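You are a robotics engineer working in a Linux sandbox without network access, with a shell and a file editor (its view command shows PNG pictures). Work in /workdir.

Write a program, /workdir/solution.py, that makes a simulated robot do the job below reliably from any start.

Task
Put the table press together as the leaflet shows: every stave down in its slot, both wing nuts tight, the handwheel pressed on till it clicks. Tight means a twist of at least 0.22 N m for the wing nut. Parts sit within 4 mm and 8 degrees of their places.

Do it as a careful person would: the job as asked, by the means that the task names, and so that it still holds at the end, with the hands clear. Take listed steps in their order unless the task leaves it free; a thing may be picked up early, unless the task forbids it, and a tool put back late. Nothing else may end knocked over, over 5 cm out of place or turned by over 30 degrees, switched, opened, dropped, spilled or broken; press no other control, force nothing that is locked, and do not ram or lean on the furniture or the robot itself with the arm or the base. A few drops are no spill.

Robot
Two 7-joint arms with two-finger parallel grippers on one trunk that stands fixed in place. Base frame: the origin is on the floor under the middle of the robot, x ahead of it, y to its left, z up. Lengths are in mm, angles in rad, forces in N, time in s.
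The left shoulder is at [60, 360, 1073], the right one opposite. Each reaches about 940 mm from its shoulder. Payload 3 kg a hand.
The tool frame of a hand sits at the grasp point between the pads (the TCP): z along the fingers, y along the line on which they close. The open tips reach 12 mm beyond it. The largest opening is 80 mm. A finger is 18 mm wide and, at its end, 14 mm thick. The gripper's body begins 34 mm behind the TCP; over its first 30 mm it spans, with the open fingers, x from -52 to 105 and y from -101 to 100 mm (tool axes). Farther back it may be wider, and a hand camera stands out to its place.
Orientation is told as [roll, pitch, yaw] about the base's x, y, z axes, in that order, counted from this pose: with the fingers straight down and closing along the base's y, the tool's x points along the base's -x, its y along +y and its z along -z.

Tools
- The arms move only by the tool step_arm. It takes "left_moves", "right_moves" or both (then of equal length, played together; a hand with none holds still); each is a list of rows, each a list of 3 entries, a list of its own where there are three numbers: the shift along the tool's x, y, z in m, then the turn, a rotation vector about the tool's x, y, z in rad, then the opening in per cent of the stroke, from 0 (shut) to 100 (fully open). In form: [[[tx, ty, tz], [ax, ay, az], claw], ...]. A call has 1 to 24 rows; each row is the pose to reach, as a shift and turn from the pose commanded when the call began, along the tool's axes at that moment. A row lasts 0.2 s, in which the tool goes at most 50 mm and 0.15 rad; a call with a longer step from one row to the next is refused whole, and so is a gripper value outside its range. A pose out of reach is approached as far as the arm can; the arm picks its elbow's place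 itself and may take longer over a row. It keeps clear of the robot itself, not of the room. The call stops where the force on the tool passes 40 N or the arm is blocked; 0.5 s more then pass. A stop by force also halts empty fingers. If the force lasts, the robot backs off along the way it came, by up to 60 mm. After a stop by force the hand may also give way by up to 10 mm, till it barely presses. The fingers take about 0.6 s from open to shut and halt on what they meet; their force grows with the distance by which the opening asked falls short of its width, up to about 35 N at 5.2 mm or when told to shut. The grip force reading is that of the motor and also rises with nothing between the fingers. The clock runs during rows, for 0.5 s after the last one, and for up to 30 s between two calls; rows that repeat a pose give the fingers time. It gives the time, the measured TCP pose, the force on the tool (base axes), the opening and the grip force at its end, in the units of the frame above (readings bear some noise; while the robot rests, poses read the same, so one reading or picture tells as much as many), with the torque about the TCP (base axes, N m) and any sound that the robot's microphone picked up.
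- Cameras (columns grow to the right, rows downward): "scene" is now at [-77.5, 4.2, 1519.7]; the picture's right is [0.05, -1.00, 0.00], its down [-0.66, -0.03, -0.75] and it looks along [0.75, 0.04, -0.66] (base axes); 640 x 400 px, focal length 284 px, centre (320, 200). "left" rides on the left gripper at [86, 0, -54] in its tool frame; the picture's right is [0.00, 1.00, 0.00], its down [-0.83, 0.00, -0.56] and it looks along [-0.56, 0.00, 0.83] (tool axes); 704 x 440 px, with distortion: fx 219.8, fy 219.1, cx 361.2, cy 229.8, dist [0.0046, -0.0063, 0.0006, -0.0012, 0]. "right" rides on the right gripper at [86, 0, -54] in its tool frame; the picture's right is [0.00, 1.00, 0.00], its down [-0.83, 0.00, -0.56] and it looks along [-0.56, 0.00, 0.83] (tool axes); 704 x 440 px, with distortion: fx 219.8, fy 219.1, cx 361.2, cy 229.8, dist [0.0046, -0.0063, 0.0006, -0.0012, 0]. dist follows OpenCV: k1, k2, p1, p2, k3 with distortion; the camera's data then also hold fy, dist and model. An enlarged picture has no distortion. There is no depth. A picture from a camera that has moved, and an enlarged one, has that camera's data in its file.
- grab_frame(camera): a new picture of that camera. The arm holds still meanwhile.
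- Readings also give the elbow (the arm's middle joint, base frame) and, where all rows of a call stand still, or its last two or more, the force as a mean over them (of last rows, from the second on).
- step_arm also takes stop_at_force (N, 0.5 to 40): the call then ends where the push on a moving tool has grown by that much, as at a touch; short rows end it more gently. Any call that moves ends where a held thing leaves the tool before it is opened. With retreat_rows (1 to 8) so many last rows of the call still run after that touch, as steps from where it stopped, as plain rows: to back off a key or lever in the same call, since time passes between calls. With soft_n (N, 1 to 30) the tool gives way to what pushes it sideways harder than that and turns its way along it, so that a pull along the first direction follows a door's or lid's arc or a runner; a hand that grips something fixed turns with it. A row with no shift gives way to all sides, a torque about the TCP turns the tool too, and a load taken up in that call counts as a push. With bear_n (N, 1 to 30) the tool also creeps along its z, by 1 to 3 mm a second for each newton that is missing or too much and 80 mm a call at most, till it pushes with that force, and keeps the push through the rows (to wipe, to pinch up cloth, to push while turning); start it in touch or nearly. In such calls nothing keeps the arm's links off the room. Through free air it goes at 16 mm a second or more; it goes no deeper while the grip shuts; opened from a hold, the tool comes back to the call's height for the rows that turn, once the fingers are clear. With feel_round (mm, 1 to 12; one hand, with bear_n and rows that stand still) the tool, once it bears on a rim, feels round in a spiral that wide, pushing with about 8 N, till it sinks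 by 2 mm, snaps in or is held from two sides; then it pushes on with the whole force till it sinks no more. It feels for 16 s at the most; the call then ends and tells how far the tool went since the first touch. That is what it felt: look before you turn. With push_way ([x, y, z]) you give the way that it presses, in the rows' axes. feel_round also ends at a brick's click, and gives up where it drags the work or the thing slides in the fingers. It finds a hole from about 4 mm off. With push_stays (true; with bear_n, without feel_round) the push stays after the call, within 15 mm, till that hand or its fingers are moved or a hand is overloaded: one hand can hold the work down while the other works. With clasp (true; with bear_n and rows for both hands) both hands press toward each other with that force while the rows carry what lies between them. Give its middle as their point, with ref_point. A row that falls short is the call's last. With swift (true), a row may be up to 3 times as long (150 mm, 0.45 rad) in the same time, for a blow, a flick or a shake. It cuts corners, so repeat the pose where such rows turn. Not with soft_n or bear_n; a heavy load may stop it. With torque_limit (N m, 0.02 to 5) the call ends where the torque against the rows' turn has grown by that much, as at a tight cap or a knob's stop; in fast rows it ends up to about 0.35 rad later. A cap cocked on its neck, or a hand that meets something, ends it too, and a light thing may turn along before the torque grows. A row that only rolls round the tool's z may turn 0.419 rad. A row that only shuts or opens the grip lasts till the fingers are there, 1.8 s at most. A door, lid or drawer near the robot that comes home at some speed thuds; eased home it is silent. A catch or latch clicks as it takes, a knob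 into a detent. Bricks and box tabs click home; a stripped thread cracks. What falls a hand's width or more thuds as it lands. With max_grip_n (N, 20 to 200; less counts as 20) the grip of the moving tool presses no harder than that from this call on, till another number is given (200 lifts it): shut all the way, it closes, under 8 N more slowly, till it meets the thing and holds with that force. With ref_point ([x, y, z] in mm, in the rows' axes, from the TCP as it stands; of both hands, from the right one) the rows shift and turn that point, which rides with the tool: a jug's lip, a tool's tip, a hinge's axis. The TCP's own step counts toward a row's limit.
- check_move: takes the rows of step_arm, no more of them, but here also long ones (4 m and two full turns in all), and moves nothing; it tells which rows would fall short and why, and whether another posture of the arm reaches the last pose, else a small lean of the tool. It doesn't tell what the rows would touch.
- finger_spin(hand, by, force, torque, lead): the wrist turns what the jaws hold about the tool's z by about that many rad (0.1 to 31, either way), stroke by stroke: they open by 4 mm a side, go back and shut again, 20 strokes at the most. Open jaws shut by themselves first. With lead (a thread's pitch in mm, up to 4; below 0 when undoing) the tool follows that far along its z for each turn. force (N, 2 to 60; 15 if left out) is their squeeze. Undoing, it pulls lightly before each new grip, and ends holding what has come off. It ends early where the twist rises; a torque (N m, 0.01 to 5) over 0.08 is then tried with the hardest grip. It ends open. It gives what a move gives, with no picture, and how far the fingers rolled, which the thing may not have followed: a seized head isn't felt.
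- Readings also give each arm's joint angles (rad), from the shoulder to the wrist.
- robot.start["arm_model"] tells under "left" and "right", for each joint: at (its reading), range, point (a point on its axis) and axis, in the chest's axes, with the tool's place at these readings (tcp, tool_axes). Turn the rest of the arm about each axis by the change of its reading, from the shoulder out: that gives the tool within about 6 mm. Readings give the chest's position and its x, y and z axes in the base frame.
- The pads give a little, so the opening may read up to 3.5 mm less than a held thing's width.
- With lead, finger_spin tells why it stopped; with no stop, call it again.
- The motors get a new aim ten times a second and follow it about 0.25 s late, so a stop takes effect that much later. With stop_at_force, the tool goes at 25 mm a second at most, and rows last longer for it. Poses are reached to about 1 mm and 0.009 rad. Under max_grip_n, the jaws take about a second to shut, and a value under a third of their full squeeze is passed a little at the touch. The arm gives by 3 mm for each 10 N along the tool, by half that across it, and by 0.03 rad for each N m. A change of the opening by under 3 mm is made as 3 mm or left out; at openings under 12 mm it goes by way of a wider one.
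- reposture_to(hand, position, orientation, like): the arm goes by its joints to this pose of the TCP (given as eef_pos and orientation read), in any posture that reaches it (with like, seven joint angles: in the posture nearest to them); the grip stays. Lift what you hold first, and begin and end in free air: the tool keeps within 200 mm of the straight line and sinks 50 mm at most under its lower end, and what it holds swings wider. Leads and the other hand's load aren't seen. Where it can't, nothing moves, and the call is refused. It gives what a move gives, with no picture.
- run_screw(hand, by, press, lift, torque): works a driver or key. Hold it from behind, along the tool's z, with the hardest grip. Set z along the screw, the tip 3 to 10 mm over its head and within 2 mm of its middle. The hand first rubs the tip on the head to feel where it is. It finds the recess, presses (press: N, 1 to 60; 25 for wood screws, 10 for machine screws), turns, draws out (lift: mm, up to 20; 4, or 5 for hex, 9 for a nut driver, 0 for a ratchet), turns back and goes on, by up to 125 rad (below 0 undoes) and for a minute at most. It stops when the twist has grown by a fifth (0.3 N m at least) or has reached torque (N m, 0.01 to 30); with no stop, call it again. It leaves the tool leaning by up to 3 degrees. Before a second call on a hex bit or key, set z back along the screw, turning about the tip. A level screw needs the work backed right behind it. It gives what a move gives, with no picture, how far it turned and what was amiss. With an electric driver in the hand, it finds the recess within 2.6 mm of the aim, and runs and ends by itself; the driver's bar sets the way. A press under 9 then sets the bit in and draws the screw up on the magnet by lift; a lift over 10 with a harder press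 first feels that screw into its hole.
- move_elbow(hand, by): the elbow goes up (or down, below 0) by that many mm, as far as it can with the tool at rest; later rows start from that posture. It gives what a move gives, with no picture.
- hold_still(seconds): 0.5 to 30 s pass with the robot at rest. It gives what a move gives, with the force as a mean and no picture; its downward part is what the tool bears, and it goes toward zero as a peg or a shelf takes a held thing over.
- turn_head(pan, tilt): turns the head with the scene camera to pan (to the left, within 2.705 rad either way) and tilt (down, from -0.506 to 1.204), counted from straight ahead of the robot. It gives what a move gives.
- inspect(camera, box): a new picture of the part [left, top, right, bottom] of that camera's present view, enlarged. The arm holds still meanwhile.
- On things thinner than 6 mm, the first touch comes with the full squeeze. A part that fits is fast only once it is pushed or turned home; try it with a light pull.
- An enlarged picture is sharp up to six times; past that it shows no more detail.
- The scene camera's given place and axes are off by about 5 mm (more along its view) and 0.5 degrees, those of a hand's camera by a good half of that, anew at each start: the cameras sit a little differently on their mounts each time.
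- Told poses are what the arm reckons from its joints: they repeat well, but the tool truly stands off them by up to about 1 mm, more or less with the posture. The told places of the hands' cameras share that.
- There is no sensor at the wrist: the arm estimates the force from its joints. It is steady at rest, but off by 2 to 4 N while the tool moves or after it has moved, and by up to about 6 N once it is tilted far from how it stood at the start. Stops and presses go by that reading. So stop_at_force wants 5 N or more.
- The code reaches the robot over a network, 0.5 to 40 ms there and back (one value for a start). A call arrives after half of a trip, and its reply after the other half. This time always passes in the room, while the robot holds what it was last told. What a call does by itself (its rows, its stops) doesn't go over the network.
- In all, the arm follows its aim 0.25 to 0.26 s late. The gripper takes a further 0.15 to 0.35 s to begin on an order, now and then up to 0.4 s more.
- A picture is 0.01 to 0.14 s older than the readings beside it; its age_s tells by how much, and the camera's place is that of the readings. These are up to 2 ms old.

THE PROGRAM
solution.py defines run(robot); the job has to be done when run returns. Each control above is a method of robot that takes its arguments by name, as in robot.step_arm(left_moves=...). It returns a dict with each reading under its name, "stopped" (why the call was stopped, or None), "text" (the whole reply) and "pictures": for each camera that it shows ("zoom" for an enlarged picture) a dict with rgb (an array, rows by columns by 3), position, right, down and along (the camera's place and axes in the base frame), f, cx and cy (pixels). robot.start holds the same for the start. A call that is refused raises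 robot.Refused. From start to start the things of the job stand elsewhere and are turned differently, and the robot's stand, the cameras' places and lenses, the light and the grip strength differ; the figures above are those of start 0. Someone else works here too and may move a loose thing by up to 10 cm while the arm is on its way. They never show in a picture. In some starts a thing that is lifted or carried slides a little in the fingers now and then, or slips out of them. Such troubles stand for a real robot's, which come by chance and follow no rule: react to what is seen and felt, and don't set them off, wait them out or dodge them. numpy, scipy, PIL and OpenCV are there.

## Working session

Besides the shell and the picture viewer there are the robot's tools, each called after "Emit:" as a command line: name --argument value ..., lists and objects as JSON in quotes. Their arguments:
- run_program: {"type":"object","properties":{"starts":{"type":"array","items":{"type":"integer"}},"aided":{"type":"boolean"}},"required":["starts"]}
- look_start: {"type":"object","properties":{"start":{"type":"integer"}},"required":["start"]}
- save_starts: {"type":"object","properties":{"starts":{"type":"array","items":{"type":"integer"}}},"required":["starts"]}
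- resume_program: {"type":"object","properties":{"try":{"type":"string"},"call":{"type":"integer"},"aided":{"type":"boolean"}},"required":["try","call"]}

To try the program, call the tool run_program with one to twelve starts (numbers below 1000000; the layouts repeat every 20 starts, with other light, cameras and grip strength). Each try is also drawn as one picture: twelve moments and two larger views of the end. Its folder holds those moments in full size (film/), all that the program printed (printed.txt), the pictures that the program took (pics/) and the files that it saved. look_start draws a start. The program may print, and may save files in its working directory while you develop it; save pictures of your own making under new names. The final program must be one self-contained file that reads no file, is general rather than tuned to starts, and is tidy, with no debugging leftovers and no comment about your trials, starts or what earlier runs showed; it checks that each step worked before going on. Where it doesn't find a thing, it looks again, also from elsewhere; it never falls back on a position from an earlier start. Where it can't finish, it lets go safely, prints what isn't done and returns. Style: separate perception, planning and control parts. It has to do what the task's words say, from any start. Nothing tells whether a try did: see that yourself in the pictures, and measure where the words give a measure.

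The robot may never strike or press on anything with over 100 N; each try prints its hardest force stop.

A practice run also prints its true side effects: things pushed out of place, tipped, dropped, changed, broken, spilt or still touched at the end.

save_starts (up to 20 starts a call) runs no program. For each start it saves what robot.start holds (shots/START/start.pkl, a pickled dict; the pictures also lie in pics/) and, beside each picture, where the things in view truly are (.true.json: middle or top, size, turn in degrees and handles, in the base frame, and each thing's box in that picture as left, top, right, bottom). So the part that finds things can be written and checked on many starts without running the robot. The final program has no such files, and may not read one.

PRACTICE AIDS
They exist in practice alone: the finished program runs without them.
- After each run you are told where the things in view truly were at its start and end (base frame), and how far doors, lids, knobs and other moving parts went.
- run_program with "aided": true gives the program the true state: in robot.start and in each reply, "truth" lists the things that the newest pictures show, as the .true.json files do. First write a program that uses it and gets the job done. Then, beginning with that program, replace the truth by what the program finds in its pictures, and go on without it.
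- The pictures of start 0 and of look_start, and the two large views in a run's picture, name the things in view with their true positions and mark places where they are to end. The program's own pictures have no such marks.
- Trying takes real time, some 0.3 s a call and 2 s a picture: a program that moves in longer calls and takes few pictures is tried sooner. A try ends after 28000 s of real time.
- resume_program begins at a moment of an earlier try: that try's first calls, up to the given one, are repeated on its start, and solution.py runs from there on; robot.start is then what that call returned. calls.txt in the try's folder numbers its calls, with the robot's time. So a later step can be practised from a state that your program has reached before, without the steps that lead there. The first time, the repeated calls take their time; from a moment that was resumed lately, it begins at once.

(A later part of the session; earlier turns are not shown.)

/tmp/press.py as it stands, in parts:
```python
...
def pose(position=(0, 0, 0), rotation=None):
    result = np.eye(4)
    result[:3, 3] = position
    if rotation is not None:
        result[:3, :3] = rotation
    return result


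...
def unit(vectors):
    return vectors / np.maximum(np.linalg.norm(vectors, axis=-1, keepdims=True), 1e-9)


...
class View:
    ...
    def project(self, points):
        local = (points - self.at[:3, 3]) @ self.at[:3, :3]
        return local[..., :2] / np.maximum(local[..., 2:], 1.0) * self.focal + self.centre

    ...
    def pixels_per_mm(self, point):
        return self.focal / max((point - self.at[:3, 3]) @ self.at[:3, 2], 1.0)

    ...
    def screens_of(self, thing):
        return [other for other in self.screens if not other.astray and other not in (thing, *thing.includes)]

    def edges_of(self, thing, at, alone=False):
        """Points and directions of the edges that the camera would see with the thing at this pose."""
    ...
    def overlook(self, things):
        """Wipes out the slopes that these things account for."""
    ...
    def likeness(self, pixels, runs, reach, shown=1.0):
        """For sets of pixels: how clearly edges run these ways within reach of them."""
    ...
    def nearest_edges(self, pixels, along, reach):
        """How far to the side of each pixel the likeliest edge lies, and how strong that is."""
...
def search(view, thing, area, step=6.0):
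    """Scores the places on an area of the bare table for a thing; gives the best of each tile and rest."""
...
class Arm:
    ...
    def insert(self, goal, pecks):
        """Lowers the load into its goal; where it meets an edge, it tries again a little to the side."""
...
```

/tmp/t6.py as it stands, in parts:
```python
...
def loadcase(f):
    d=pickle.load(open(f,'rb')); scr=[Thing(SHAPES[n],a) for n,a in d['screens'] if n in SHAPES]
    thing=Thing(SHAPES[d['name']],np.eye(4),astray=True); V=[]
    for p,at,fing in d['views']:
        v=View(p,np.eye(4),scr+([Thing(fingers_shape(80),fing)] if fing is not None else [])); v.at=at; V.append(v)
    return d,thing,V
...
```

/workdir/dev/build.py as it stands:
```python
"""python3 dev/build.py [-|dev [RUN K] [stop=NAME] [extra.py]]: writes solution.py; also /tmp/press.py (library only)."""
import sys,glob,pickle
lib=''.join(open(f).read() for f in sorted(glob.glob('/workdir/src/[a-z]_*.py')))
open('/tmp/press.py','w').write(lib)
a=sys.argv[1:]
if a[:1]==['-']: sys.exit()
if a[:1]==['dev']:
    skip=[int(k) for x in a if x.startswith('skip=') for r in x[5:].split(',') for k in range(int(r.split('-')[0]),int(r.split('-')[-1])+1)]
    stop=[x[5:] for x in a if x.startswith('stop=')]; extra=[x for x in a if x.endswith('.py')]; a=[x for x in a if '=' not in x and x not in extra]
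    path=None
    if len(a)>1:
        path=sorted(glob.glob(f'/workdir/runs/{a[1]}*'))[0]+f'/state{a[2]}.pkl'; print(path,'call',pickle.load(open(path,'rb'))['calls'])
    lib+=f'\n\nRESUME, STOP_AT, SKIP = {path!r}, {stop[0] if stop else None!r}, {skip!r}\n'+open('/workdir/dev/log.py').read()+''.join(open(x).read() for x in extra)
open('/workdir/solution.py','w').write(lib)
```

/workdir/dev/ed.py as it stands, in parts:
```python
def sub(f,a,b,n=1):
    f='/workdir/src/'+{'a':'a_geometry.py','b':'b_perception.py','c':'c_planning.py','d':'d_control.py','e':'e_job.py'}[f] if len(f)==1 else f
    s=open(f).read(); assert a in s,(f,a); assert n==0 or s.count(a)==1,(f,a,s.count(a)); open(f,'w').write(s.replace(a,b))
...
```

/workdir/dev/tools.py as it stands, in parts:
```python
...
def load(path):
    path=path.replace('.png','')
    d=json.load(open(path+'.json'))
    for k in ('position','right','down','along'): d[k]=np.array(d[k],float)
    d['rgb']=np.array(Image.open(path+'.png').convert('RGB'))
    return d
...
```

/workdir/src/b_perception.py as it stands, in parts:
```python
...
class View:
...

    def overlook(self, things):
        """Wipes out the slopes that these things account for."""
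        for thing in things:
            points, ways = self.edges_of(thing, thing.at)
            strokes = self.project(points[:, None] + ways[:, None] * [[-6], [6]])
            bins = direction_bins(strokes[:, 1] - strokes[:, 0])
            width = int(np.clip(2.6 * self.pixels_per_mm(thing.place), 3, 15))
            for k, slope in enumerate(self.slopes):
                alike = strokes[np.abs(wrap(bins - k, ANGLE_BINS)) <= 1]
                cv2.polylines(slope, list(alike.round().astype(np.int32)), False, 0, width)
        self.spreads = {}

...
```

```bash
cd /workdir; sed -n '/^\[36[0-9]\] ===/,/^\[42[0-9]\]/p' runs/037_start115/printed.txt | cut -c1-250 | head -30; echo; grep -B12 -A6 "refused" runs/037_start112/printed.txt | cut -c1-200; sed -n '/^\[42[0-9]\] ===/,/^\[48[0-9]\]/p' runs/037_start116/printed.txt | cut -c1-250 | head -40
```

```text
[642]   twist_about 0.07 w=23.7
[643]   twist_about 0.82 w=20.7
[644]   twist_about 0.96 w=20.7
[649]   see wing nut d[-0.2  0.2 -3.1]r[  0.4  -0.3 -31.5] s=0.91 n=106
[649] === 19 the handwheel clock=1030.7 real=1682
[649] plan right handwheel at [ 655.2 -139.8] h27 tilt 15 lean 0 cost 10 2s
[652]   see handwheel d[ 1.5  0.6 -0.2]r[-0.  -0.  -0.1] s=0.94 n=135
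[654]   see handwheel d[-0.  -0.1 -0.1]r[ 0. -0.  0.] s=0.91 n=128
[656]   shut w= 25.2 F [-0.3 -0.1 -0.4]
[661]   held handwheel d[-0.1 -0.3 -0.3]r[-0.7  0.6  2.8] s=0.75 n=90 
[664]   held handwheel d[ 0.3  0.1 -0.4]r[-0.  -0.2 26.6] s=0.92 n=92 
[664]   see base d[ 0.1 -0.1 -0. ]r[ 0.  0. -0.] s=0.35 n=10
[664] SETBACK step_arm was refused (row 1 steps farther than a row can; nothing moved)
[669]   held handwheel d[-0.  -0.1  0.2]r[0.2 0.1 0.5] s=0.89 n=90 
[672]   sink True [-174.3  -89.2 -257.3]
[680]   see rack d[-1.3 -1.5 -0.5]r[-0.1  0.1  0.1] s=0.82 n=189
[680]   see board d[-0.9  0.9 -0.3]r[-0.   0.1  0.7] s=0.65 n=97
[680]   see handwheel d[-0.4  0.8 -0.2]r[0.  0.  0.7] s=0.69 n=133
[680] === 19 the handwheel clock=1071.8 real=1720
```

```bash
cd /workdir; grep -B8 -A14 "forearm" runs/037_start115/printed.txt | cut -c1-220 | head -40; echo; grep -B5 -A28 "no free way" runs/037_start116/printed.txt | cut -c1-220; grep -l "blocked" runs/0[23]*/printed.txt
```

```text
[366]   held stave d[-0.  -0.3 -0. ]r[-0.  0.  0.] s=0.90 n=40 TRUE-est [ 0.7 -0.6  1.2] {'yaw': 180.0, 'tilt': 0, 'foot_top_z': [803.0, 903.0]}
[366]   see base d[-0.1 -0.3 -0.1]r[ 0.  0. -0.] s=0.79 n=98
[369]   sink True [0.2 0.5 0.3]
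[375]   see stave d[-0.3  0.1 -1.1]r[-0.1  0.4 -0.2] s=1.00 n=35
[375] === 13 the hoop clock=592.7 real=1175
[375] plan left hoop at [882.6 303. ] h32 tilt 0 lean 0 cost 8 2s
[378]   see hoop d[ 0.4 -1.1 -0.9]r[0. 0. 0.] s=0.82 n=129
[380]   see hoop d[ 0.   0.8 -0.4]r[-0.  0. -0.] s=0.87 n=118
[381] STOP stopped in row 9 (left hand): the arm was blocked (forearm on somethin  F [-1.7 -0.1 -0.9] p [805.2 296.2 787.3] w 18.6
[383] STOP stopped in row 5 (left hand): the arm was blocked; the commanded pose   F [ 1.  -0.5  1. ] p [810.1 298.3 792.1] w 18.6
[386] STOP stopped in row 1 (left hand): the arm was blocked (forearm on somethin  F [ 0.5  1.2 -0.4] p [800.4 297.  783.3] w 18.6
[386] SETBACK the left hand was stopped on its way
[393]   see rack d[2.7 0.3 0.4]r[ 0.   0.  -0.1] s=0.19 n=189
[393]   find rack [597.8 169.7 740.1]r[-0. -0. 21.] s=0.22 n=175
[393]   reposture right [-0.2 -0.6 -0.1  2.5 -0.1  1.2 -0.2] -> [-0.1  0.  -0.   2.   0.   1.2 -0.1] 
[402]   reposture left [ 1.9  0.9 -2.4  2.5  0.6  1.4 -0.8] -> [-0.1  0.  -0.1  2.  -0.   1.2 -0.1] 
[406]   find rack [658.4 320.3 739.8]r[ 0.  -0.  -3.9] s=0.80 n=172
[406]   see board d[-0.6 -0.2 -0.1]r[-0.   0.   0.1] s=0.73 n=426
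[406]   see hoop d[ 0.1  1.  -0.1]r[-0.1  0.1 -0. ] s=0.76 n=118
[406]   see handwheel d[ 0.1 -0.5 -0.1]r[0.  0.  0.1] s=0.86 n=137
[406]   see press head d[ 0.   0.2 -0.1]r[-0.   0.   0.1] s=0.90 n=162
[406] === 13 the hoop clock=638.4 real=1252
[406] plan left hoop at [883.  301.9] h32 tilt 0 lean 0 cost 9 1s
[409]   see hoop d[-0.7  0.7 -0.4]r[-0.  0. -0.] s=0.85 n=128
[411]   see hoop d[-0.2  0.1  0.3]r[-0. -0.  0.] s=0.88 n=117

[416] === 13 the hoop clock=661.7 real=1349
[416] plan left hoop at [864.9  71.5] h32 tilt 0 lean 0 cost 14 1s
[420]   see hoop d[ 0.5 -0.2 -0.7]r[0. 0. 0.] s=0.94 n=129
[422]   see hoop d[ 0.2  0.  -0.1]r[ 0. -0. -0.] s=0.96 n=120
[424]   shut w= 5.6 F [ 0.6 -0.1  1.2]
[426] SETBACK the left hand finds no free way
[431]   held hoop d[-0.6  1.5 -5.5]r[ 2.3 -0.1 -0. ] s=0.81 n=102 TRUE-est [-0.5  0.   2.2] {'yaw': -95.0, 'tilt': 3, 'foot_top_z': [772.0, 812.0]}
[434]   held hoop d[0.4 0.3 0. ]r[ 0.2 -0.1  0. ] s=0.81 n=101 TRUE-est [-0.8  0.7  2. ] {'yaw': -95.0, 'tilt': 1, 'foot_top_z': [780.0, 814.0]}
[437]   sink True [ 91.5 251.4 -36.3]
[445]   see rack d[-0.4  1.  -0.1]r[ 0.  -0.1 -0.1] s=0.94 n=185
[445]   see board d[-0.1  0.6 -0.3]r[ 0.1  0.  -0. ] s=0.74 n=407
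[445]   see hoop d[ 0.2  1.5 -0.3]r[ 0.   0.1 -0. ] s=0.73 n=131
[445]   see handwheel d[ 0.6 -0.1 -0. ]r[ 0.   0.  -0.1] s=0.84 n=134
[445]   see press head d[-0.6  0.1  0. ]r[ 0.  -0.  -0.1] s=0.79 n=167
[445] === 13 the hoop clock=700.4 real=1392
[445] plan left hoop at [817.9 150.4] h32 tilt 0 lean 0 cost 12 1s
[445]   reposture left [-0.1 -0.6 -0.2  2.5 -0.1  1.2 -0.2] -> [-0.1  0.  -0.1  2.  -0.   1.2 -0.1] 
[449]   see hoop d[ 0.3  1.3 -0.5]r[0. 0. 0.] s=0.99 n=129
[451]   see hoop d[ 0.3 -0.2  0.1]r[ 0. -0. -0.] s=1.00 n=118
[453]   shut w= 5.3 F [ 0.3 -0.7  3.3]
[454] STOP stopped in row 3 (left hand): the held thing left the tool; the comman  F [-0.9  0.2  0.1] p [766.4 203.  790.3] w 0.0
[454] SETBACK the hoop slipped out of the fingers
[462]   see rack d[-0.5  1.1 -0.1]r[ 0.  -0.1 -0.1] s=0.95 n=185
[462]   see board d[-0.1  0.5 -0.3]r[ 0. -0. -0.] s=0.75 n=407
[462]   see handwheel d[ 0.7  0.  -0. ]r[ 0.   0.  -0.1] s=0.83 n=134
[462]   see press head d[-0.6 -0.1  0. ]r[ 0.  -0.  -0.2] s=0.79 n=167
[462]   reposture left [-0.  -0.6 -0.2  2.5 -0.1  1.2 -0.2] -> [-0.1  0.  -0.1  2.  -0.   1.2 -0.1] 
[471]   reposture right [ 0.  -0.6 -0.3  2.5 -0.2  1.2 -0.2] -> [-0.1  0.  -0.   2.  -0.   1.2 -0.1] 
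[478]   fallen hoop [816.8 151.2 740. ]r[ 0.   0.  44.7] s=0.81 n=534 views=4 18s TRUE-est [ 0.2 -0.2 -0.5] {'yaw': -97.0, 'tilt': 0, 'foot_top_z': [740.0, 771.0]}
[478]   reposture left [-0.1 -0.6 -0.2  2.5 -0.1  1.2 -0.2] -> [-0.1  0.  -0.1  2.   0.   1.2 -0.1] 
[491]   fallen hoop [816.3 151.1 740. ]r[ 0.   0.  44.7] s=0.84 n=529 views=4 20s TRUE-est [ 0.7 -0.1 -0.5] {'yaw': -97.0, 'tilt': 0, 'foot_top_z': [740.0, 771.0]}
[491] === 13 the hoop clock=775.7 real=1479
[491] plan left hoop at [816.3 151.1] h32 tilt 0 lean 0 cost 12 0s
[491]   reposture left [ 0.1 -0.6 -0.3  2.5 -0.2  1.2 -0.1] -> [-0.   0.  -0.1  2.   0.   1.2 -0.1] 
runs/029_start15/printed.txt
runs/037_start115/printed.txt
```

```bash
cd /workdir; grep -B6 -A3 "blocked" runs/029_start15/printed.txt | cut -c1-200 | head -30; grep -n "find rack\|see rack" runs/037_start115/printed.txt | cut -c1-120 | sed -n '1,4p;22,34p'; grep reposture runs/037_start115/printed.txt | cut -c1-150; ls runs/037_start115/film; sed -n '378,386p' runs/037_start115/calls.txt
```

```text
[372]   sink True [ 0.1 -0.3 -0.1]
[378]   see stave d[ 0.1 -0.5 -0.1]r[-0.2  0.2 -0.1] s=0.86 n=36
[378] === 13 the hoop clock=514.6 real=657
[378] plan left hoop at [882.8 303.7] h32 tilt 0 lean 0 cost 9 1s
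[381]   see hoop d[ 1.3 -0.7  0.6]r[-0. -0.  0.] s=0.65 n=129
[383]   see hoop d[-1.1  1.   0.5]r[-0.  -0.1  0. ] s=0.89 n=117
[384] STOP stopped in row 9 (left hand): the arm was blocked (forearm on somethin  F [ 0.5  2.5 -0.3] p [804.8 297.5 787.7] w 18.6
[384] SETBACK the fingers met something beside the hoop
[391]   see rack d[0. 0. 0.]r[-0.  -0.   0.1] s=0.11 n=189
[391]   find rack [779.1 560.1 740.3]r[  0.   -0.  -53.3] s=0.22 n=189
2:[5]   find rack [662.7 327.8 740.6]r[-0.1 -0.  -3.8] s=0.64 n=745
22:[38]   see rack d[ 3.   0.1 -0.9]r[ 0.   0.1 -0.3] s=0.78 n=680
37:[67]   see rack d[-0.  -0.1 -0.8]r[-0.  0. -0.] s=0.82 n=604
38:[69]   see rack d[ 0.2 -0.1 -0.3]r[-0. -0. -0.] s=0.82 n=428
133:[308]   see rack d[-0.   0.1  0. ]r[ 0.  0. -0.] s=0.77 n=293
142:[330]   see rack d[ 0.3  0.2 -0.2]r[ 0.1 -0.  -0. ] s=0.84 n=229
143:[332]   see rack d[-0.1 -0.3  0.1]r[-0. -0. -0.] s=0.82 n=226
152:[354]   see rack d[ 0.   0.2 -0. ]r[ 0. -0.  0.] s=0.82 n=204
153:[356]   see rack d[ 0.3 -0.3  0.4]r[-0.1 -0.1  0. ] s=0.85 n=190
168:[393]   see rack d[2.7 0.3 0.4]r[ 0.   0.  -0.1] s=0.19 n=189
169:[393]   find rack [597.8 169.7 740.1]r[-0. -0. 21.] s=0.22 n=175
172:[406]   find rack [658.4 320.3 739.8]r[ 0.  -0.  -3.9] s=0.80 n=172
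[6]   reposture right [ 0.2 -0.6 -0.4  2.5 -0.3  1.2 -0.1] -> [-0.   0.  -0.1  2.  -0.   1.2 -0.1] 
[24]   reposture left [-0.2 -0.6 -0.1  2.5 -0.1  1.2 -0.2] -> [-0.1  0.  -0.   2.   0.   1.2 -0.1] 
[190]   reposture right [-0.1 -0.6 -0.1  2.5 -0.1  1.2 -0.2] -> [-0.   0.  -0.1  2.   0.   1.2 -0.1] 
[219]   reposture left [-0.  -0.6 -0.2  2.5 -0.1  1.2 -0.2] -> [-0.1  0.  -0.1  2.   0.   1.2 -0.1] 
[393]   reposture right [-0.2 -0.6 -0.1  2.5 -0.1  1.2 -0.2] -> [-0.1  0.  -0.   2.   0.   1.2 -0.1] 
[402]   reposture left [ 1.9  0.9 -2.4  2.5  0.6  1.4 -0.8] -> [-0.1  0.  -0.1  2.  -0.   1.2 -0.1] 
[432]   reposture right [-0.1 -0.6 -0.2  2.5 -0.1  1.2 -0.2] -> [-0.1  0.  -0.1  2.  -0.   1.2 -0.1] 
[461]   reposture left [-0.2 -0.6 -0.1  2.5 -0.   1.2 -0.3] -> [-0.1  0.  -0.   2.   0.   1.2 -0.1] 
[488]   reposture right [ 0.1 -0.6 -0.4  2.5 -0.2  1.2 -0.1] -> [-0.   0.  -0.1  2.  -0.   1.2 -0.1] 
[515]   reposture left [-0.3 -0.6  0.   2.5  0.   1.2 -0.3] -> [-0.2  0.   0.   2.   0.   1.2 -0.1] 
[579]   reposture right [-0.5 -0.6  0.2  2.5  0.1  1.2 -0.4] -> [-0.2  0.   0.1  2.   0.   1.2 -0.1] 
[647]   reposture left [-0.5 -0.6  0.2  2.5  0.1  1.2 -0.4] -> [-0.2  0.   0.   2.   0.   1.2 -0.1] 
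00_0s.png
01_65s.png
02_93s.png
03_137s.png
04_179s.png
05_252s.png
06_331s.png
07_469s.png
08_580s.png
09_799s.png
10_940s.png
11_1067s.png
378 596.4 s inspect
379 597.9 s step_arm
380 597.9 s inspect
381 601.6 s step_arm
382 603.1 s step_arm
383 605.6 s step_arm
384 607.0 s step_arm
385 608.7 s step_arm
386 610.4 s step_arm
```

View /workdir/runs/037_start115/film.png

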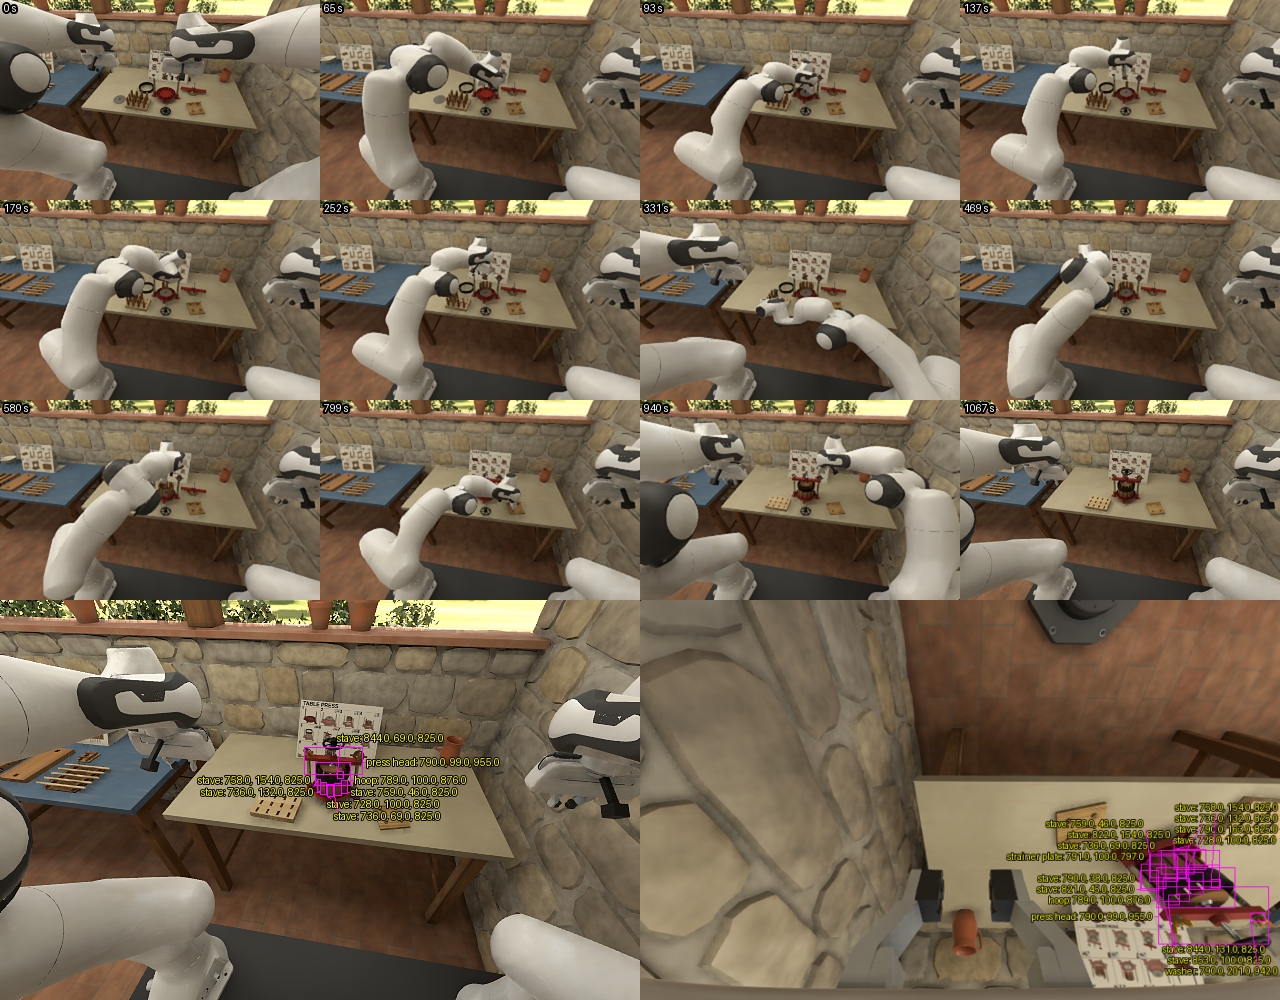

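```bash
cd /workdir; cat > solution.py <<'E'
def run(robot):
    r = robot.start
    print(r['left_joint angles'], r['left_elbow'], r['left_eef_pos'], r['left_orientation'])
    r = robot.step_arm(left_moves=[[[0,0,0.004*k],[0,0,0],21] for k in range(1,11)], stop_at_force=12)
    print(r['text'][:900])
    robot.grab_frame(camera='scene')
    r = robot.step_arm(left_moves=[[[0,0,-0.01*k],[0,0,0],21] for k in range(1,5)])
    r = robot.move_elbow(hand='left', by=300)
    print(r['text'][:700])
    robot.grab_frame(camera='scene')
E
```

```text
(no output)
```

Emit:
resume_program --try "037_start115" --call 380

```text
start 115: the program ran to its end; ended at 604 s after 5 calls; force stops 0; side effects: none; picture: runs/038_start115/film.png
truly, at the start (base frame, mm): strainer plate middle [688.0, 507.0, 754.0], turned -101.0 degrees; hoop middle [884.0, 303.0, 755.0], turned -124.0 degrees; press head middle [898.0, -148.0, 797.0], turned -95.0 degrees; stave middle [618.0, 393.0, 798.0], turned -94.0 degrees; stave middle [615.0, 348.0, 798.0], turned -94.0 degrees; stave middle [611.0, 302.0, 798.0], turned -94.0 degrees; stave middle [608.0, 256.0, 798.0], turned -94.0 degrees; stave middle [664.0, 390.0, 798.0], turned -94.0 degrees; stave middle [661.0, 344.0, 798.0], turned -94.0 degrees; stave middle [657.0, 298.0, 798.0], turned -94.0 degrees; stave middle [654.0, 253.0, 798.0], turned -94.0 degrees; stave middle [710.0, 387.0, 798.0], turned -94.0 degrees; stave middle [706.0, 341.0, 798.0], turned -94.0 degrees; stave middle [703.0, 295.0, 798.0], turned -94.0 degrees; stave middle [700.0, 249.0, 798.0], turned -94.0 degrees; washer middle [641.0, -140.0, 762.0], turned -75.0 degrees
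truly, at the end (base frame, mm): strainer plate middle [791.0, 100.0, 797.0], turned -101.0 degrees; hoop middle [884.0, 303.0, 755.0], turned -124.0 degrees; press head middle [898.0, -148.0, 797.0], turned -95.0 degrees; stave middle [728.0, 100.0, 825.0], turned 180.0 degrees; stave middle [790.0, 163.0, 825.0], turned -90.0 degrees; stave middle [790.0, 38.0, 825.0], turned -90.0 degrees; stave middle [821.0, 45.0, 825.0], turned -60.0 degrees; stave middle [736.0, 69.0, 825.0], turned -150.0 degrees; stave middle [736.0, 132.0, 825.0], turned -30.0 degrees; stave middle [822.0, 154.0, 825.0], turned -120.0 degrees; stave middle [844.0, 131.0, 825.0], turned -150.0 degrees; stave middle [759.0, 46.0, 825.0], turned 60.0 degrees; stave middle [758.0, 154.0, 825.0], turned 120.0 degrees; stave middle [844.0, 69.0, 825.0], turned 150.0 degrees; stave middle [853.0, 100.0, 825.0], turned 180.0 degrees; washer middle [641.0, -140.0, 762.0], turned -75.0 degrees
[0.555, 1.157, -0.764, 1.19, 0.798, 1.089, -1.831] [356.1, 243.1, 1145.0] [811.0, 301.1, 811.2] [-0.002, 0.0, -1.576]
clock: 601.5
left_eef_pos: [805.5, 296.7, 787.6]
left_orientation: [0.014, -0.006, -1.576]
left_wrist_force: [-2.0, -1.4, -0.2]
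left_torque: [0.2, 0.06, 0.12]
left_gripper_width: 18.6
left_grip_force: 0.0
left_joint angles: [0.576, 1.18, -0.759, 1.227, 0.836, 1.031, -1.852]
left_elbow: [355.0, 236.0, 1137.9]
right_eef_pos: [420.9, -470.3, 1121.5]
right_orientation: [-0.002, 0.003, 0.0]
right_wrist_force: [-0.5, 0.9, 0.0]
right_torque: [-0.03, -0.12, 0.22]
right_gripper_width: 18.6
right_grip_force: 0.1
right_joint angles: [-0.19, -0.565, -0.091, 2.487, -0.054, 1.222, -0.248]
right_elbow: [-39.8, -348.0, 1384.1]
left joints allow a turn about the tool's z of: [2.269, -4.014]
the left forearm leant on something, up to 42 N
chest position: [0.1, 0.1, 1073.1]
chest axes: [[1.0, 0.0, 0.0], [0.0, 1.0, 0.0], [0.0, 0.0, 1.0]]
head pan, tilt: [0.166, 0.745]
hardest press of base, trunk or arm so 
clock: 604.4
left_eef_pos: [805.2, 296.7, 827.7]
left_orientation: [0.014, -0.004, -1.576]
left_wrist_force: [-0.1, -1.2, -0.1]
left_torque: [0.22, 0.1, 0.16]
left_gripper_width: 18.6
left_grip_force: 0.0
left_joint angles: [0.234, 0.93, -0.209, 1.299, 0.213, 0.922, -1.595]
left_elbow: [357.0, 306.9, 1197.0]
left hand out of reach, approached as far as the arm can: row 1
right_eef_pos: [421.0, -470.2, 1121.5]
right_orientation: [-0.002, 0.003, 0.002]
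right_wrist_force: [-0.3, 2.0, -0.1]
right_torque: [-0.12, -0.16, 0.16]
right_gripper_width: 18.6
right_grip_force: 0.1
right_joint angles: [-0.19, -0.565, -0.091, 2.487, -0.054, 1.222, -0.248]
right_elbow: [-40.2, -348.9, 1384.1]
chest position
```

```bash
cd /workdir; cat /tmp/t6.py | head -40; python3 - <<'E'
import pickle,glob,collections
C=collections.defaultdict(list)
for f in sorted(glob.glob('/workdir/runs/*/fallen*.pkl')):
    try: d=pickle.load(open(f,'rb'))
    except Exception as e: continue
    if d['name']!='stave': C[d['name']].append(f[14:-4].replace('/fallen',':'))
for k,v in C.items(): print(k,len(v),' '.join(v)[:1100])
E
```

```text
import sys; sys.path.insert(0,'/workdir/dev')
from viz import *
def loadcase(f):
    d=pickle.load(open(f,'rb')); scr=[Thing(SHAPES[n],a) for n,a in d['screens'] if n in SHAPES]
    thing=Thing(SHAPES[d['name']],np.eye(4),astray=True); V=[]
    for p,at,fing in d['views']:
        v=View(p,np.eye(4),scr+([Thing(fingers_shape(80),fing)] if fing is not None else [])); v.at=at; V.append(v)
    return d,thing,V
if __name__=='__main__':
  for f in sorted(glob.glob('/workdir/runs/029*/fallen*.pkl')):
    d=pickle.load(open(f,'rb')); print(f[14:],d['name'],np.round(d['area']).tolist(),len(d['views']),[ (t['centre'],t.get('tilt')) for t in d['truth'] or [] if t['name']==d['name'] and (t['centre'][2]<775 or d['name']!='stave')])
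handwheel 86 029_start13:657 029_start13:670 030_start16:2090 030_start16:2103 030_start16:2116 030_start16:2144 030_start16:2157 030_start16:2173 030_start16:2186 030_start16:2199 030_start16:2227 030_start16:2240 030_start16:2256 030_start16:2269 030_start16:2282 030_start16:2310 030_start16:2323 030_start16:2339 030_start16:2352 030_start16:2365 030_start16:2393 030_start16:2406 030_start17:3174 030_start17:3190 030_start17:3206 030_start17:3234 030_start17:3250 030_start17:3269 030_start17:3285 030_start17:3301 030_start17:3329 030_start17:3345 030_start17:3364 030_start17:3380 030_start17:3396 030_start17:3424 030_start17:3440 030_start17:3459 030_start17:3475 030_start17:3491 030_start17:3519 030_start17:3535 030_start3:1373 030_start3:1386 030_start3:1393 030_start3:1421 030_start3:1437 030_start3:1456 030_start3:1463 030_start3:1473 030_start3:1501 030_start3:1517 030_start3:1536 030_start3:1543 030_start3:1553 030_start3:1581 030_start3:1597 030_start3:1616 030_start3:1629 030_start3:1636 030_start3:1664 030_start3:1680 037_start116:780 037_start116:793 037_start117:1015 037_start117:103
wing nut 33 029_start15:620 029_start15:633 030_start6:741 030_start6:754 030_start6:770 030_start6:783 030_start6:799 030_start6:812 030_start6:828 030_start6:841 030_start6:875 030_start6:909 031_start106:812 031_start106:825 031_start106:856 031_start106:869 031_start106:885 031_start106:898 031_start106:914 031_start106:927 037_start114:692 037_start114:705 037_start114:718 037_start114:747 037_start114:760 037_start114:796 037_start114:809 037_start114:819 037_start114:843 037_start114:856 037_start114:887 037_start114:894 037_start114:933
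hoop 8 029_start18:430 029_start18:446 030_start2:3557 030_start2:3567 031_start110:569 031_start110:582 037_start116:478 037_start116:491
washer 10 030_start16:1853 030_start16:1866 030_start16:1879 030_start16:1892 030_start17:2938 030_start17:2951 030_start6:626 030_start6:639 030_start6:669 030_start6:682
press head 1 030_start8:1204
strainer plate 2 031_start106:69 031_start106:82
```

```bash
cd /workdir; cat > /tmp/g1.py <<'E'
import sys,re; sys.path.insert(0,'/tmp')
from t6 import *
cases="029_start13:657 029_start13:670 037_start116:780 037_start116:793 037_start117:462 029_start15:620 029_start15:633 030_start6:741 030_start6:754 030_start6:783 030_start6:841 031_start106:812 031_start106:825 031_start106:869 031_start106:898 037_start114:705 037_start114:718 037_start114:747 037_start114:760 037_start114:809 037_start114:819 037_start114:856 037_start114:894 029_start18:446 031_start110:582 037_start116:491 030_start16:1853 030_start16:1866 030_start16:1892 030_start17:2951 030_start6:639 030_start6:682 030_start8:1204 031_start106:82 037_start118:112 037_start118:184".split()
for c in cases:
    run,k=c.split(':'); d,thing,V=loadcase(f'/workdir/runs/{run}/fallen{k}.pkl')
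    l=next(l for l in open(f'/workdir/runs/{run}/printed.txt') if l.startswith(f'[{k}]') and 'fallen' in l)
    m=re.search(r'fallen .*?\[(.*?)\]r\[(.*?)\] s=([\d.]+)',l)
    at=pose(np.array(m[1].split(),float),Rotation.from_euler('xyz',np.array(m[2].split(),float),degrees=True).as_matrix())
    out=[]
    for v in V:
        p,w=v.edges_of(thing,at)
        if len(p)<6: continue
        u=v.project(p); al=unit(v.project(p+w)-u); off,st=v.nearest_edges(u,al,np.clip(1.6*v.pixels_per_mm(p[0]),2,24))
        mid=np.median(np.linalg.norm(v.image[u[:,1].astype(int),u[:,0].astype(int)],axis=1))
        out.append(f'{np.median(st):4.1f}/{np.percentile(st*v.faint,75)/mid:.2f}')
    print(c[4:],d['name'][:6],m[3],' '.join(out))
E
python3 /tmp/g1.py
```

```text
start13:657 handwh 0.66  9.6/0.40 12.1/0.39 10.5/0.36  9.9/0.68
start13:670 handwh 0.70 13.4/0.36 10.6/0.41 10.8/0.41  5.0/0.58
start116:780 handwh 0.85 11.7/0.58 17.0/0.55 13.6/0.49 11.1/0.56
start116:793 handwh 0.86 13.2/0.52 15.1/0.51 13.8/0.47  9.8/0.53
start117:462 handwh 0.84 10.0/0.46  8.8/0.42  8.6/0.55 15.7/0.67
start15:620 wing n 0.46  2.4/0.08  4.3/0.10  5.4/0.10  5.2/0.11
start15:633 wing n 0.79  4.2/0.16  5.6/0.16  4.7/0.18 13.6/0.20
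start6:741 wing n 0.55 16.8/0.28  9.0/0.15 11.6/0.25  3.3/0.15
start6:754 wing n 0.70 10.2/0.22 13.9/0.25 10.4/0.16  2.3/0.09
start6:783 wing n 0.72 11.4/0.18 13.4/0.25 10.3/0.17  2.2/0.11
start6:841 wing n 0.72 11.0/0.18 15.4/0.26 10.3/0.18  3.5/0.14
start106:812 wing n 0.62  4.5/0.12  6.0/0.11 15.6/0.21  8.5/0.14
start106:825 wing n 0.80  3.9/0.08  6.0/0.10 10.3/0.20  8.8/0.14
start106:869 wing n 0.70  5.0/0.10  6.2/0.12 11.1/0.20  6.5/0.21
start106:898 wing n 0.74  5.0/0.11  6.4/0.12 10.5/0.21  9.7/0.21
start114:705 wing n 0.63  4.1/0.03  3.7/0.02  2.7/0.02  3.4/0.03
start114:718 wing n 0.68  4.1/0.03  3.6/0.02  3.1/0.02  3.2/0.02
start114:747 wing n 0.47  5.8/0.04  3.2/0.02  2.6/0.02  2.6/0.02
start114:760 wing n 0.69  4.3/0.03  3.5/0.02  2.9/0.02  3.0/0.03
start114:809 wing n 0.62  4.1/0.02  3.7/0.02  3.2/0.02  3.3/0.02
start114:819 wing n 0.68  3.5/0.02  3.0/0.02  3.6/0.02
start114:856 wing n 0.74  4.9/0.03  4.0/0.02  3.3/0.02  3.7/0.03
start114:894 wing n 0.60  2.9/0.03  2.7/0.02
start18:446 hoop 0.59  9.1/0.79  8.6/1.00 12.7/1.06 28.8/1.09
start110:582 hoop 0.80 21.8/0.71 18.2/0.60 18.9/0.77 16.2/0.97
start116:491 hoop 0.84 18.7/0.40 16.7/0.45 14.8/0.47 22.5/0.79
start16:1853 washer 0.52  3.8/0.09  5.0/0.12 23.6/0.29 12.6/0.29
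start16:1866 washer 0.54  3.4/0.18  2.2/0.10 12.9/0.25  4.1/0.28
start16:1892 washer 0.71  3.2/0.17  2.9/0.15 13.3/0.25 11.4/0.30
start17:2951 washer 0.85  4.3/0.12 23.9/0.22  9.5/0.23
start6:639 washer 0.75  5.2/0.17  4.7/0.15 36.5/0.32  1.0/0.19
start6:682 washer 0.74  5.9/0.17  5.8/0.16 34.8/0.38  0.9/0.19Traceback (most recent call last):
  File "/tmp/g1.py", line 6, in <module>
    l=next(l for l in open(f'/workdir/runs/{run}/printed.txt') if l.startswith(f'[{k}]') and 'fallen' in l)
StopIteration
```

```bash
cd /workdir; cp -r src /tmp/src_before_039; cat dev/ed.py; python3 - <<'E'
import sys; sys.path.insert(0,'/workdir/dev')
from ed import *
sub('b','''    def overlook(self, things):
        """Wipes out the slopes that these things account for."""
''','''    def overlook(self, things):
        """Wipes out the slopes that these things account for, and those as weak as the ripples of a glare."""
        steps = cv2.morphologyEx(self.image, cv2.MORPH_GRADIENT, np.ones((3, 3), np.uint8))
        bold = np.clip(np.linalg.norm(steps, axis=2) / (np.linalg.norm(self.image, axis=2) + 9) / 0.04 - 0.75, 0, 1)
        self.slopes = [slope * bold for slope in self.slopes]
''')
E
python3 dev/build.py -; cat > /tmp/g2.py <<'E'
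import sys,re; sys.path.insert(0,'/tmp')
from t6 import *
cases="029_start13:657 029_start13:670 037_start116:793 029_start15:620 029_start15:633 030_start6:741 030_start6:754 030_start6:783 031_start106:812 031_start106:825 031_start106:869 031_start106:898 037_start114:692 037_start114:705 037_start114:718 037_start114:747 037_start114:760 037_start114:819 037_start114:856 037_start114:894 029_start18:446 031_start110:582 030_start16:1853 030_start16:1866 030_start16:1892 030_start17:2951 030_start6:639 030_start6:682 031_start106:82 037_start118:112 037_start118:177 037_start118:184 037_start117:781".split()
for c in cases:
    run,k=c.split(':'); d,thing,V=loadcase(f'/workdir/runs/{run}/fallen{k}.pkl')
    l=next(l for l in open(f'/workdir/runs/{run}/printed.txt') if l.startswith(f'[{k}]') and 'fallen' in l)
    m=re.search(r'fallen .*?\[(.*?)\]r\[(.*?)\] s=([\d.]+)',l)
    at=pose(np.array(m[1].split(),float),Rotation.from_euler('xyz',np.array(m[2].split(),float),degrees=True).as_matrix())
    out=[];tot=n=0
    for v in V:
        v.overlook(V[0].screens_of(thing))
        p,w=v.edges_of(thing,at)
        if len(p)<6: continue
        u=v.project(p); s=v.likeness(u,v.project(p+w)-u,0.8*v.pixels_per_mm(p[0])); tot+=s*len(p); n+=len(p)
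        out.append(f'{s:.2f}')
    print(c[4:],d['name'][:6],m[3],f'L={tot/n:.2f}',' '.join(out))
E
python3 /tmp/g2.py
```

```text
def sub(f,a,b,n=1):
    f='/workdir/src/'+{'a':'a_geometry.py','b':'b_perception.py','c':'c_planning.py','d':'d_control.py','e':'e_job.py'}[f] if len(f)==1 else f
    s=open(f).read(); assert a in s,(f,a); assert n==0 or s.count(a)==1,(f,a,s.count(a)); open(f,'w').write(s.replace(a,b))
def block(f,start,end,new):
    """replaces from the text start up to (not including) the text end"""
    f='/workdir/src/'+{'a':'a_geometry.py','b':'b_perception.py','c':'c_planning.py','d':'d_control.py','e':'e_job.py'}[f] if len(f)==1 else f
    s=open(f).read(); assert s.count(start)==1,(start,s.count(start)); i=s.index(start); j=s.index(end,i+1) if end else len(s); open(f,'w').write(s[:i]+new+s[j:])
start13:657 handwh 0.66 L=0.61 0.61 0.64 0.57 0.61
start13:670 handwh 0.70 L=0.67 0.73 0.72 0.69 0.52
start116:793 handwh 0.86 L=0.69 0.71 0.70 0.70 0.65
start15:620 wing n 0.46 L=0.25 0.13 0.41 0.25 0.21
start15:633 wing n 0.79 L=0.58 0.62 0.62 0.56 0.54
start6:741 wing n 0.55 L=0.44 0.51 0.58 0.47 0.18
start6:754 wing n 0.70 L=0.51 0.64 0.65 0.63 0.13
start6:783 wing n 0.72 L=0.52 0.66 0.65 0.64 0.14
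start106:812 wing n 0.62 L=0.49 0.31 0.56 0.52 0.55
start106:825 wing n 0.80 L=0.60 0.59 0.68 0.67 0.43
start106:869 wing n 0.70 L=0.52 0.53 0.64 0.60 0.28
start106:898 wing n 0.74 L=0.52 0.51 0.64 0.60 0.29
start114:692 wing n 0.36 L=0.29 0.24 0.40 0.13 0.33
start114:705 wing n 0.63 L=0.23 0.31 0.29 0.13 0.17
start114:718 wing n 0.68 L=0.26 0.30 0.37 0.20 0.18
start114:747 wing n 0.47 L=0.13 0.14 0.17 0.04 0.14
start114:760 wing n 0.69 L=0.24 0.34 0.30 0.16 0.18
start114:819 wing n 0.68 L=0.21 0.23 0.21 0.19
start114:856 wing n 0.74 L=0.30 0.37 0.34 0.26 0.25
start114:894 wing n 0.60 L=0.29 0.37 0.22
start18:446 hoop 0.59 L=0.68 0.73 0.67 0.57 0.75
start110:582 hoop 0.80 L=0.76 0.78 0.78 0.76 0.72
start16:1853 washer 0.52 L=0.57 0.36 0.65 0.73 0.52
start16:1866 washer 0.54 L=0.47 0.39 0.41 0.68 0.41
start16:1892 washer 0.71 L=0.53 0.47 0.49 0.67 0.49
start17:2951 washer 0.85 L=0.61 0.58 0.65 0.61
start6:639 washer 0.75 L=0.54 0.60 0.61 0.76 0.18
start6:682 washer 0.74 L=0.54 0.64 0.63 0.75 0.17
start106:82 strain 0.87 L=0.50 0.50 0.55 0.47 0.49
start118:112 stave 0.87 L=0.69 0.69 0.71 0.62 0.75
start118:177 stave 0.68 L=0.58 0.56 0.59 0.66 0.49
start118:184 stave 0.93 L=0.67 0.72 0.60
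start117:781 handwh 0.34 L=0.27 0.19 0.35 0.23 0.30
```

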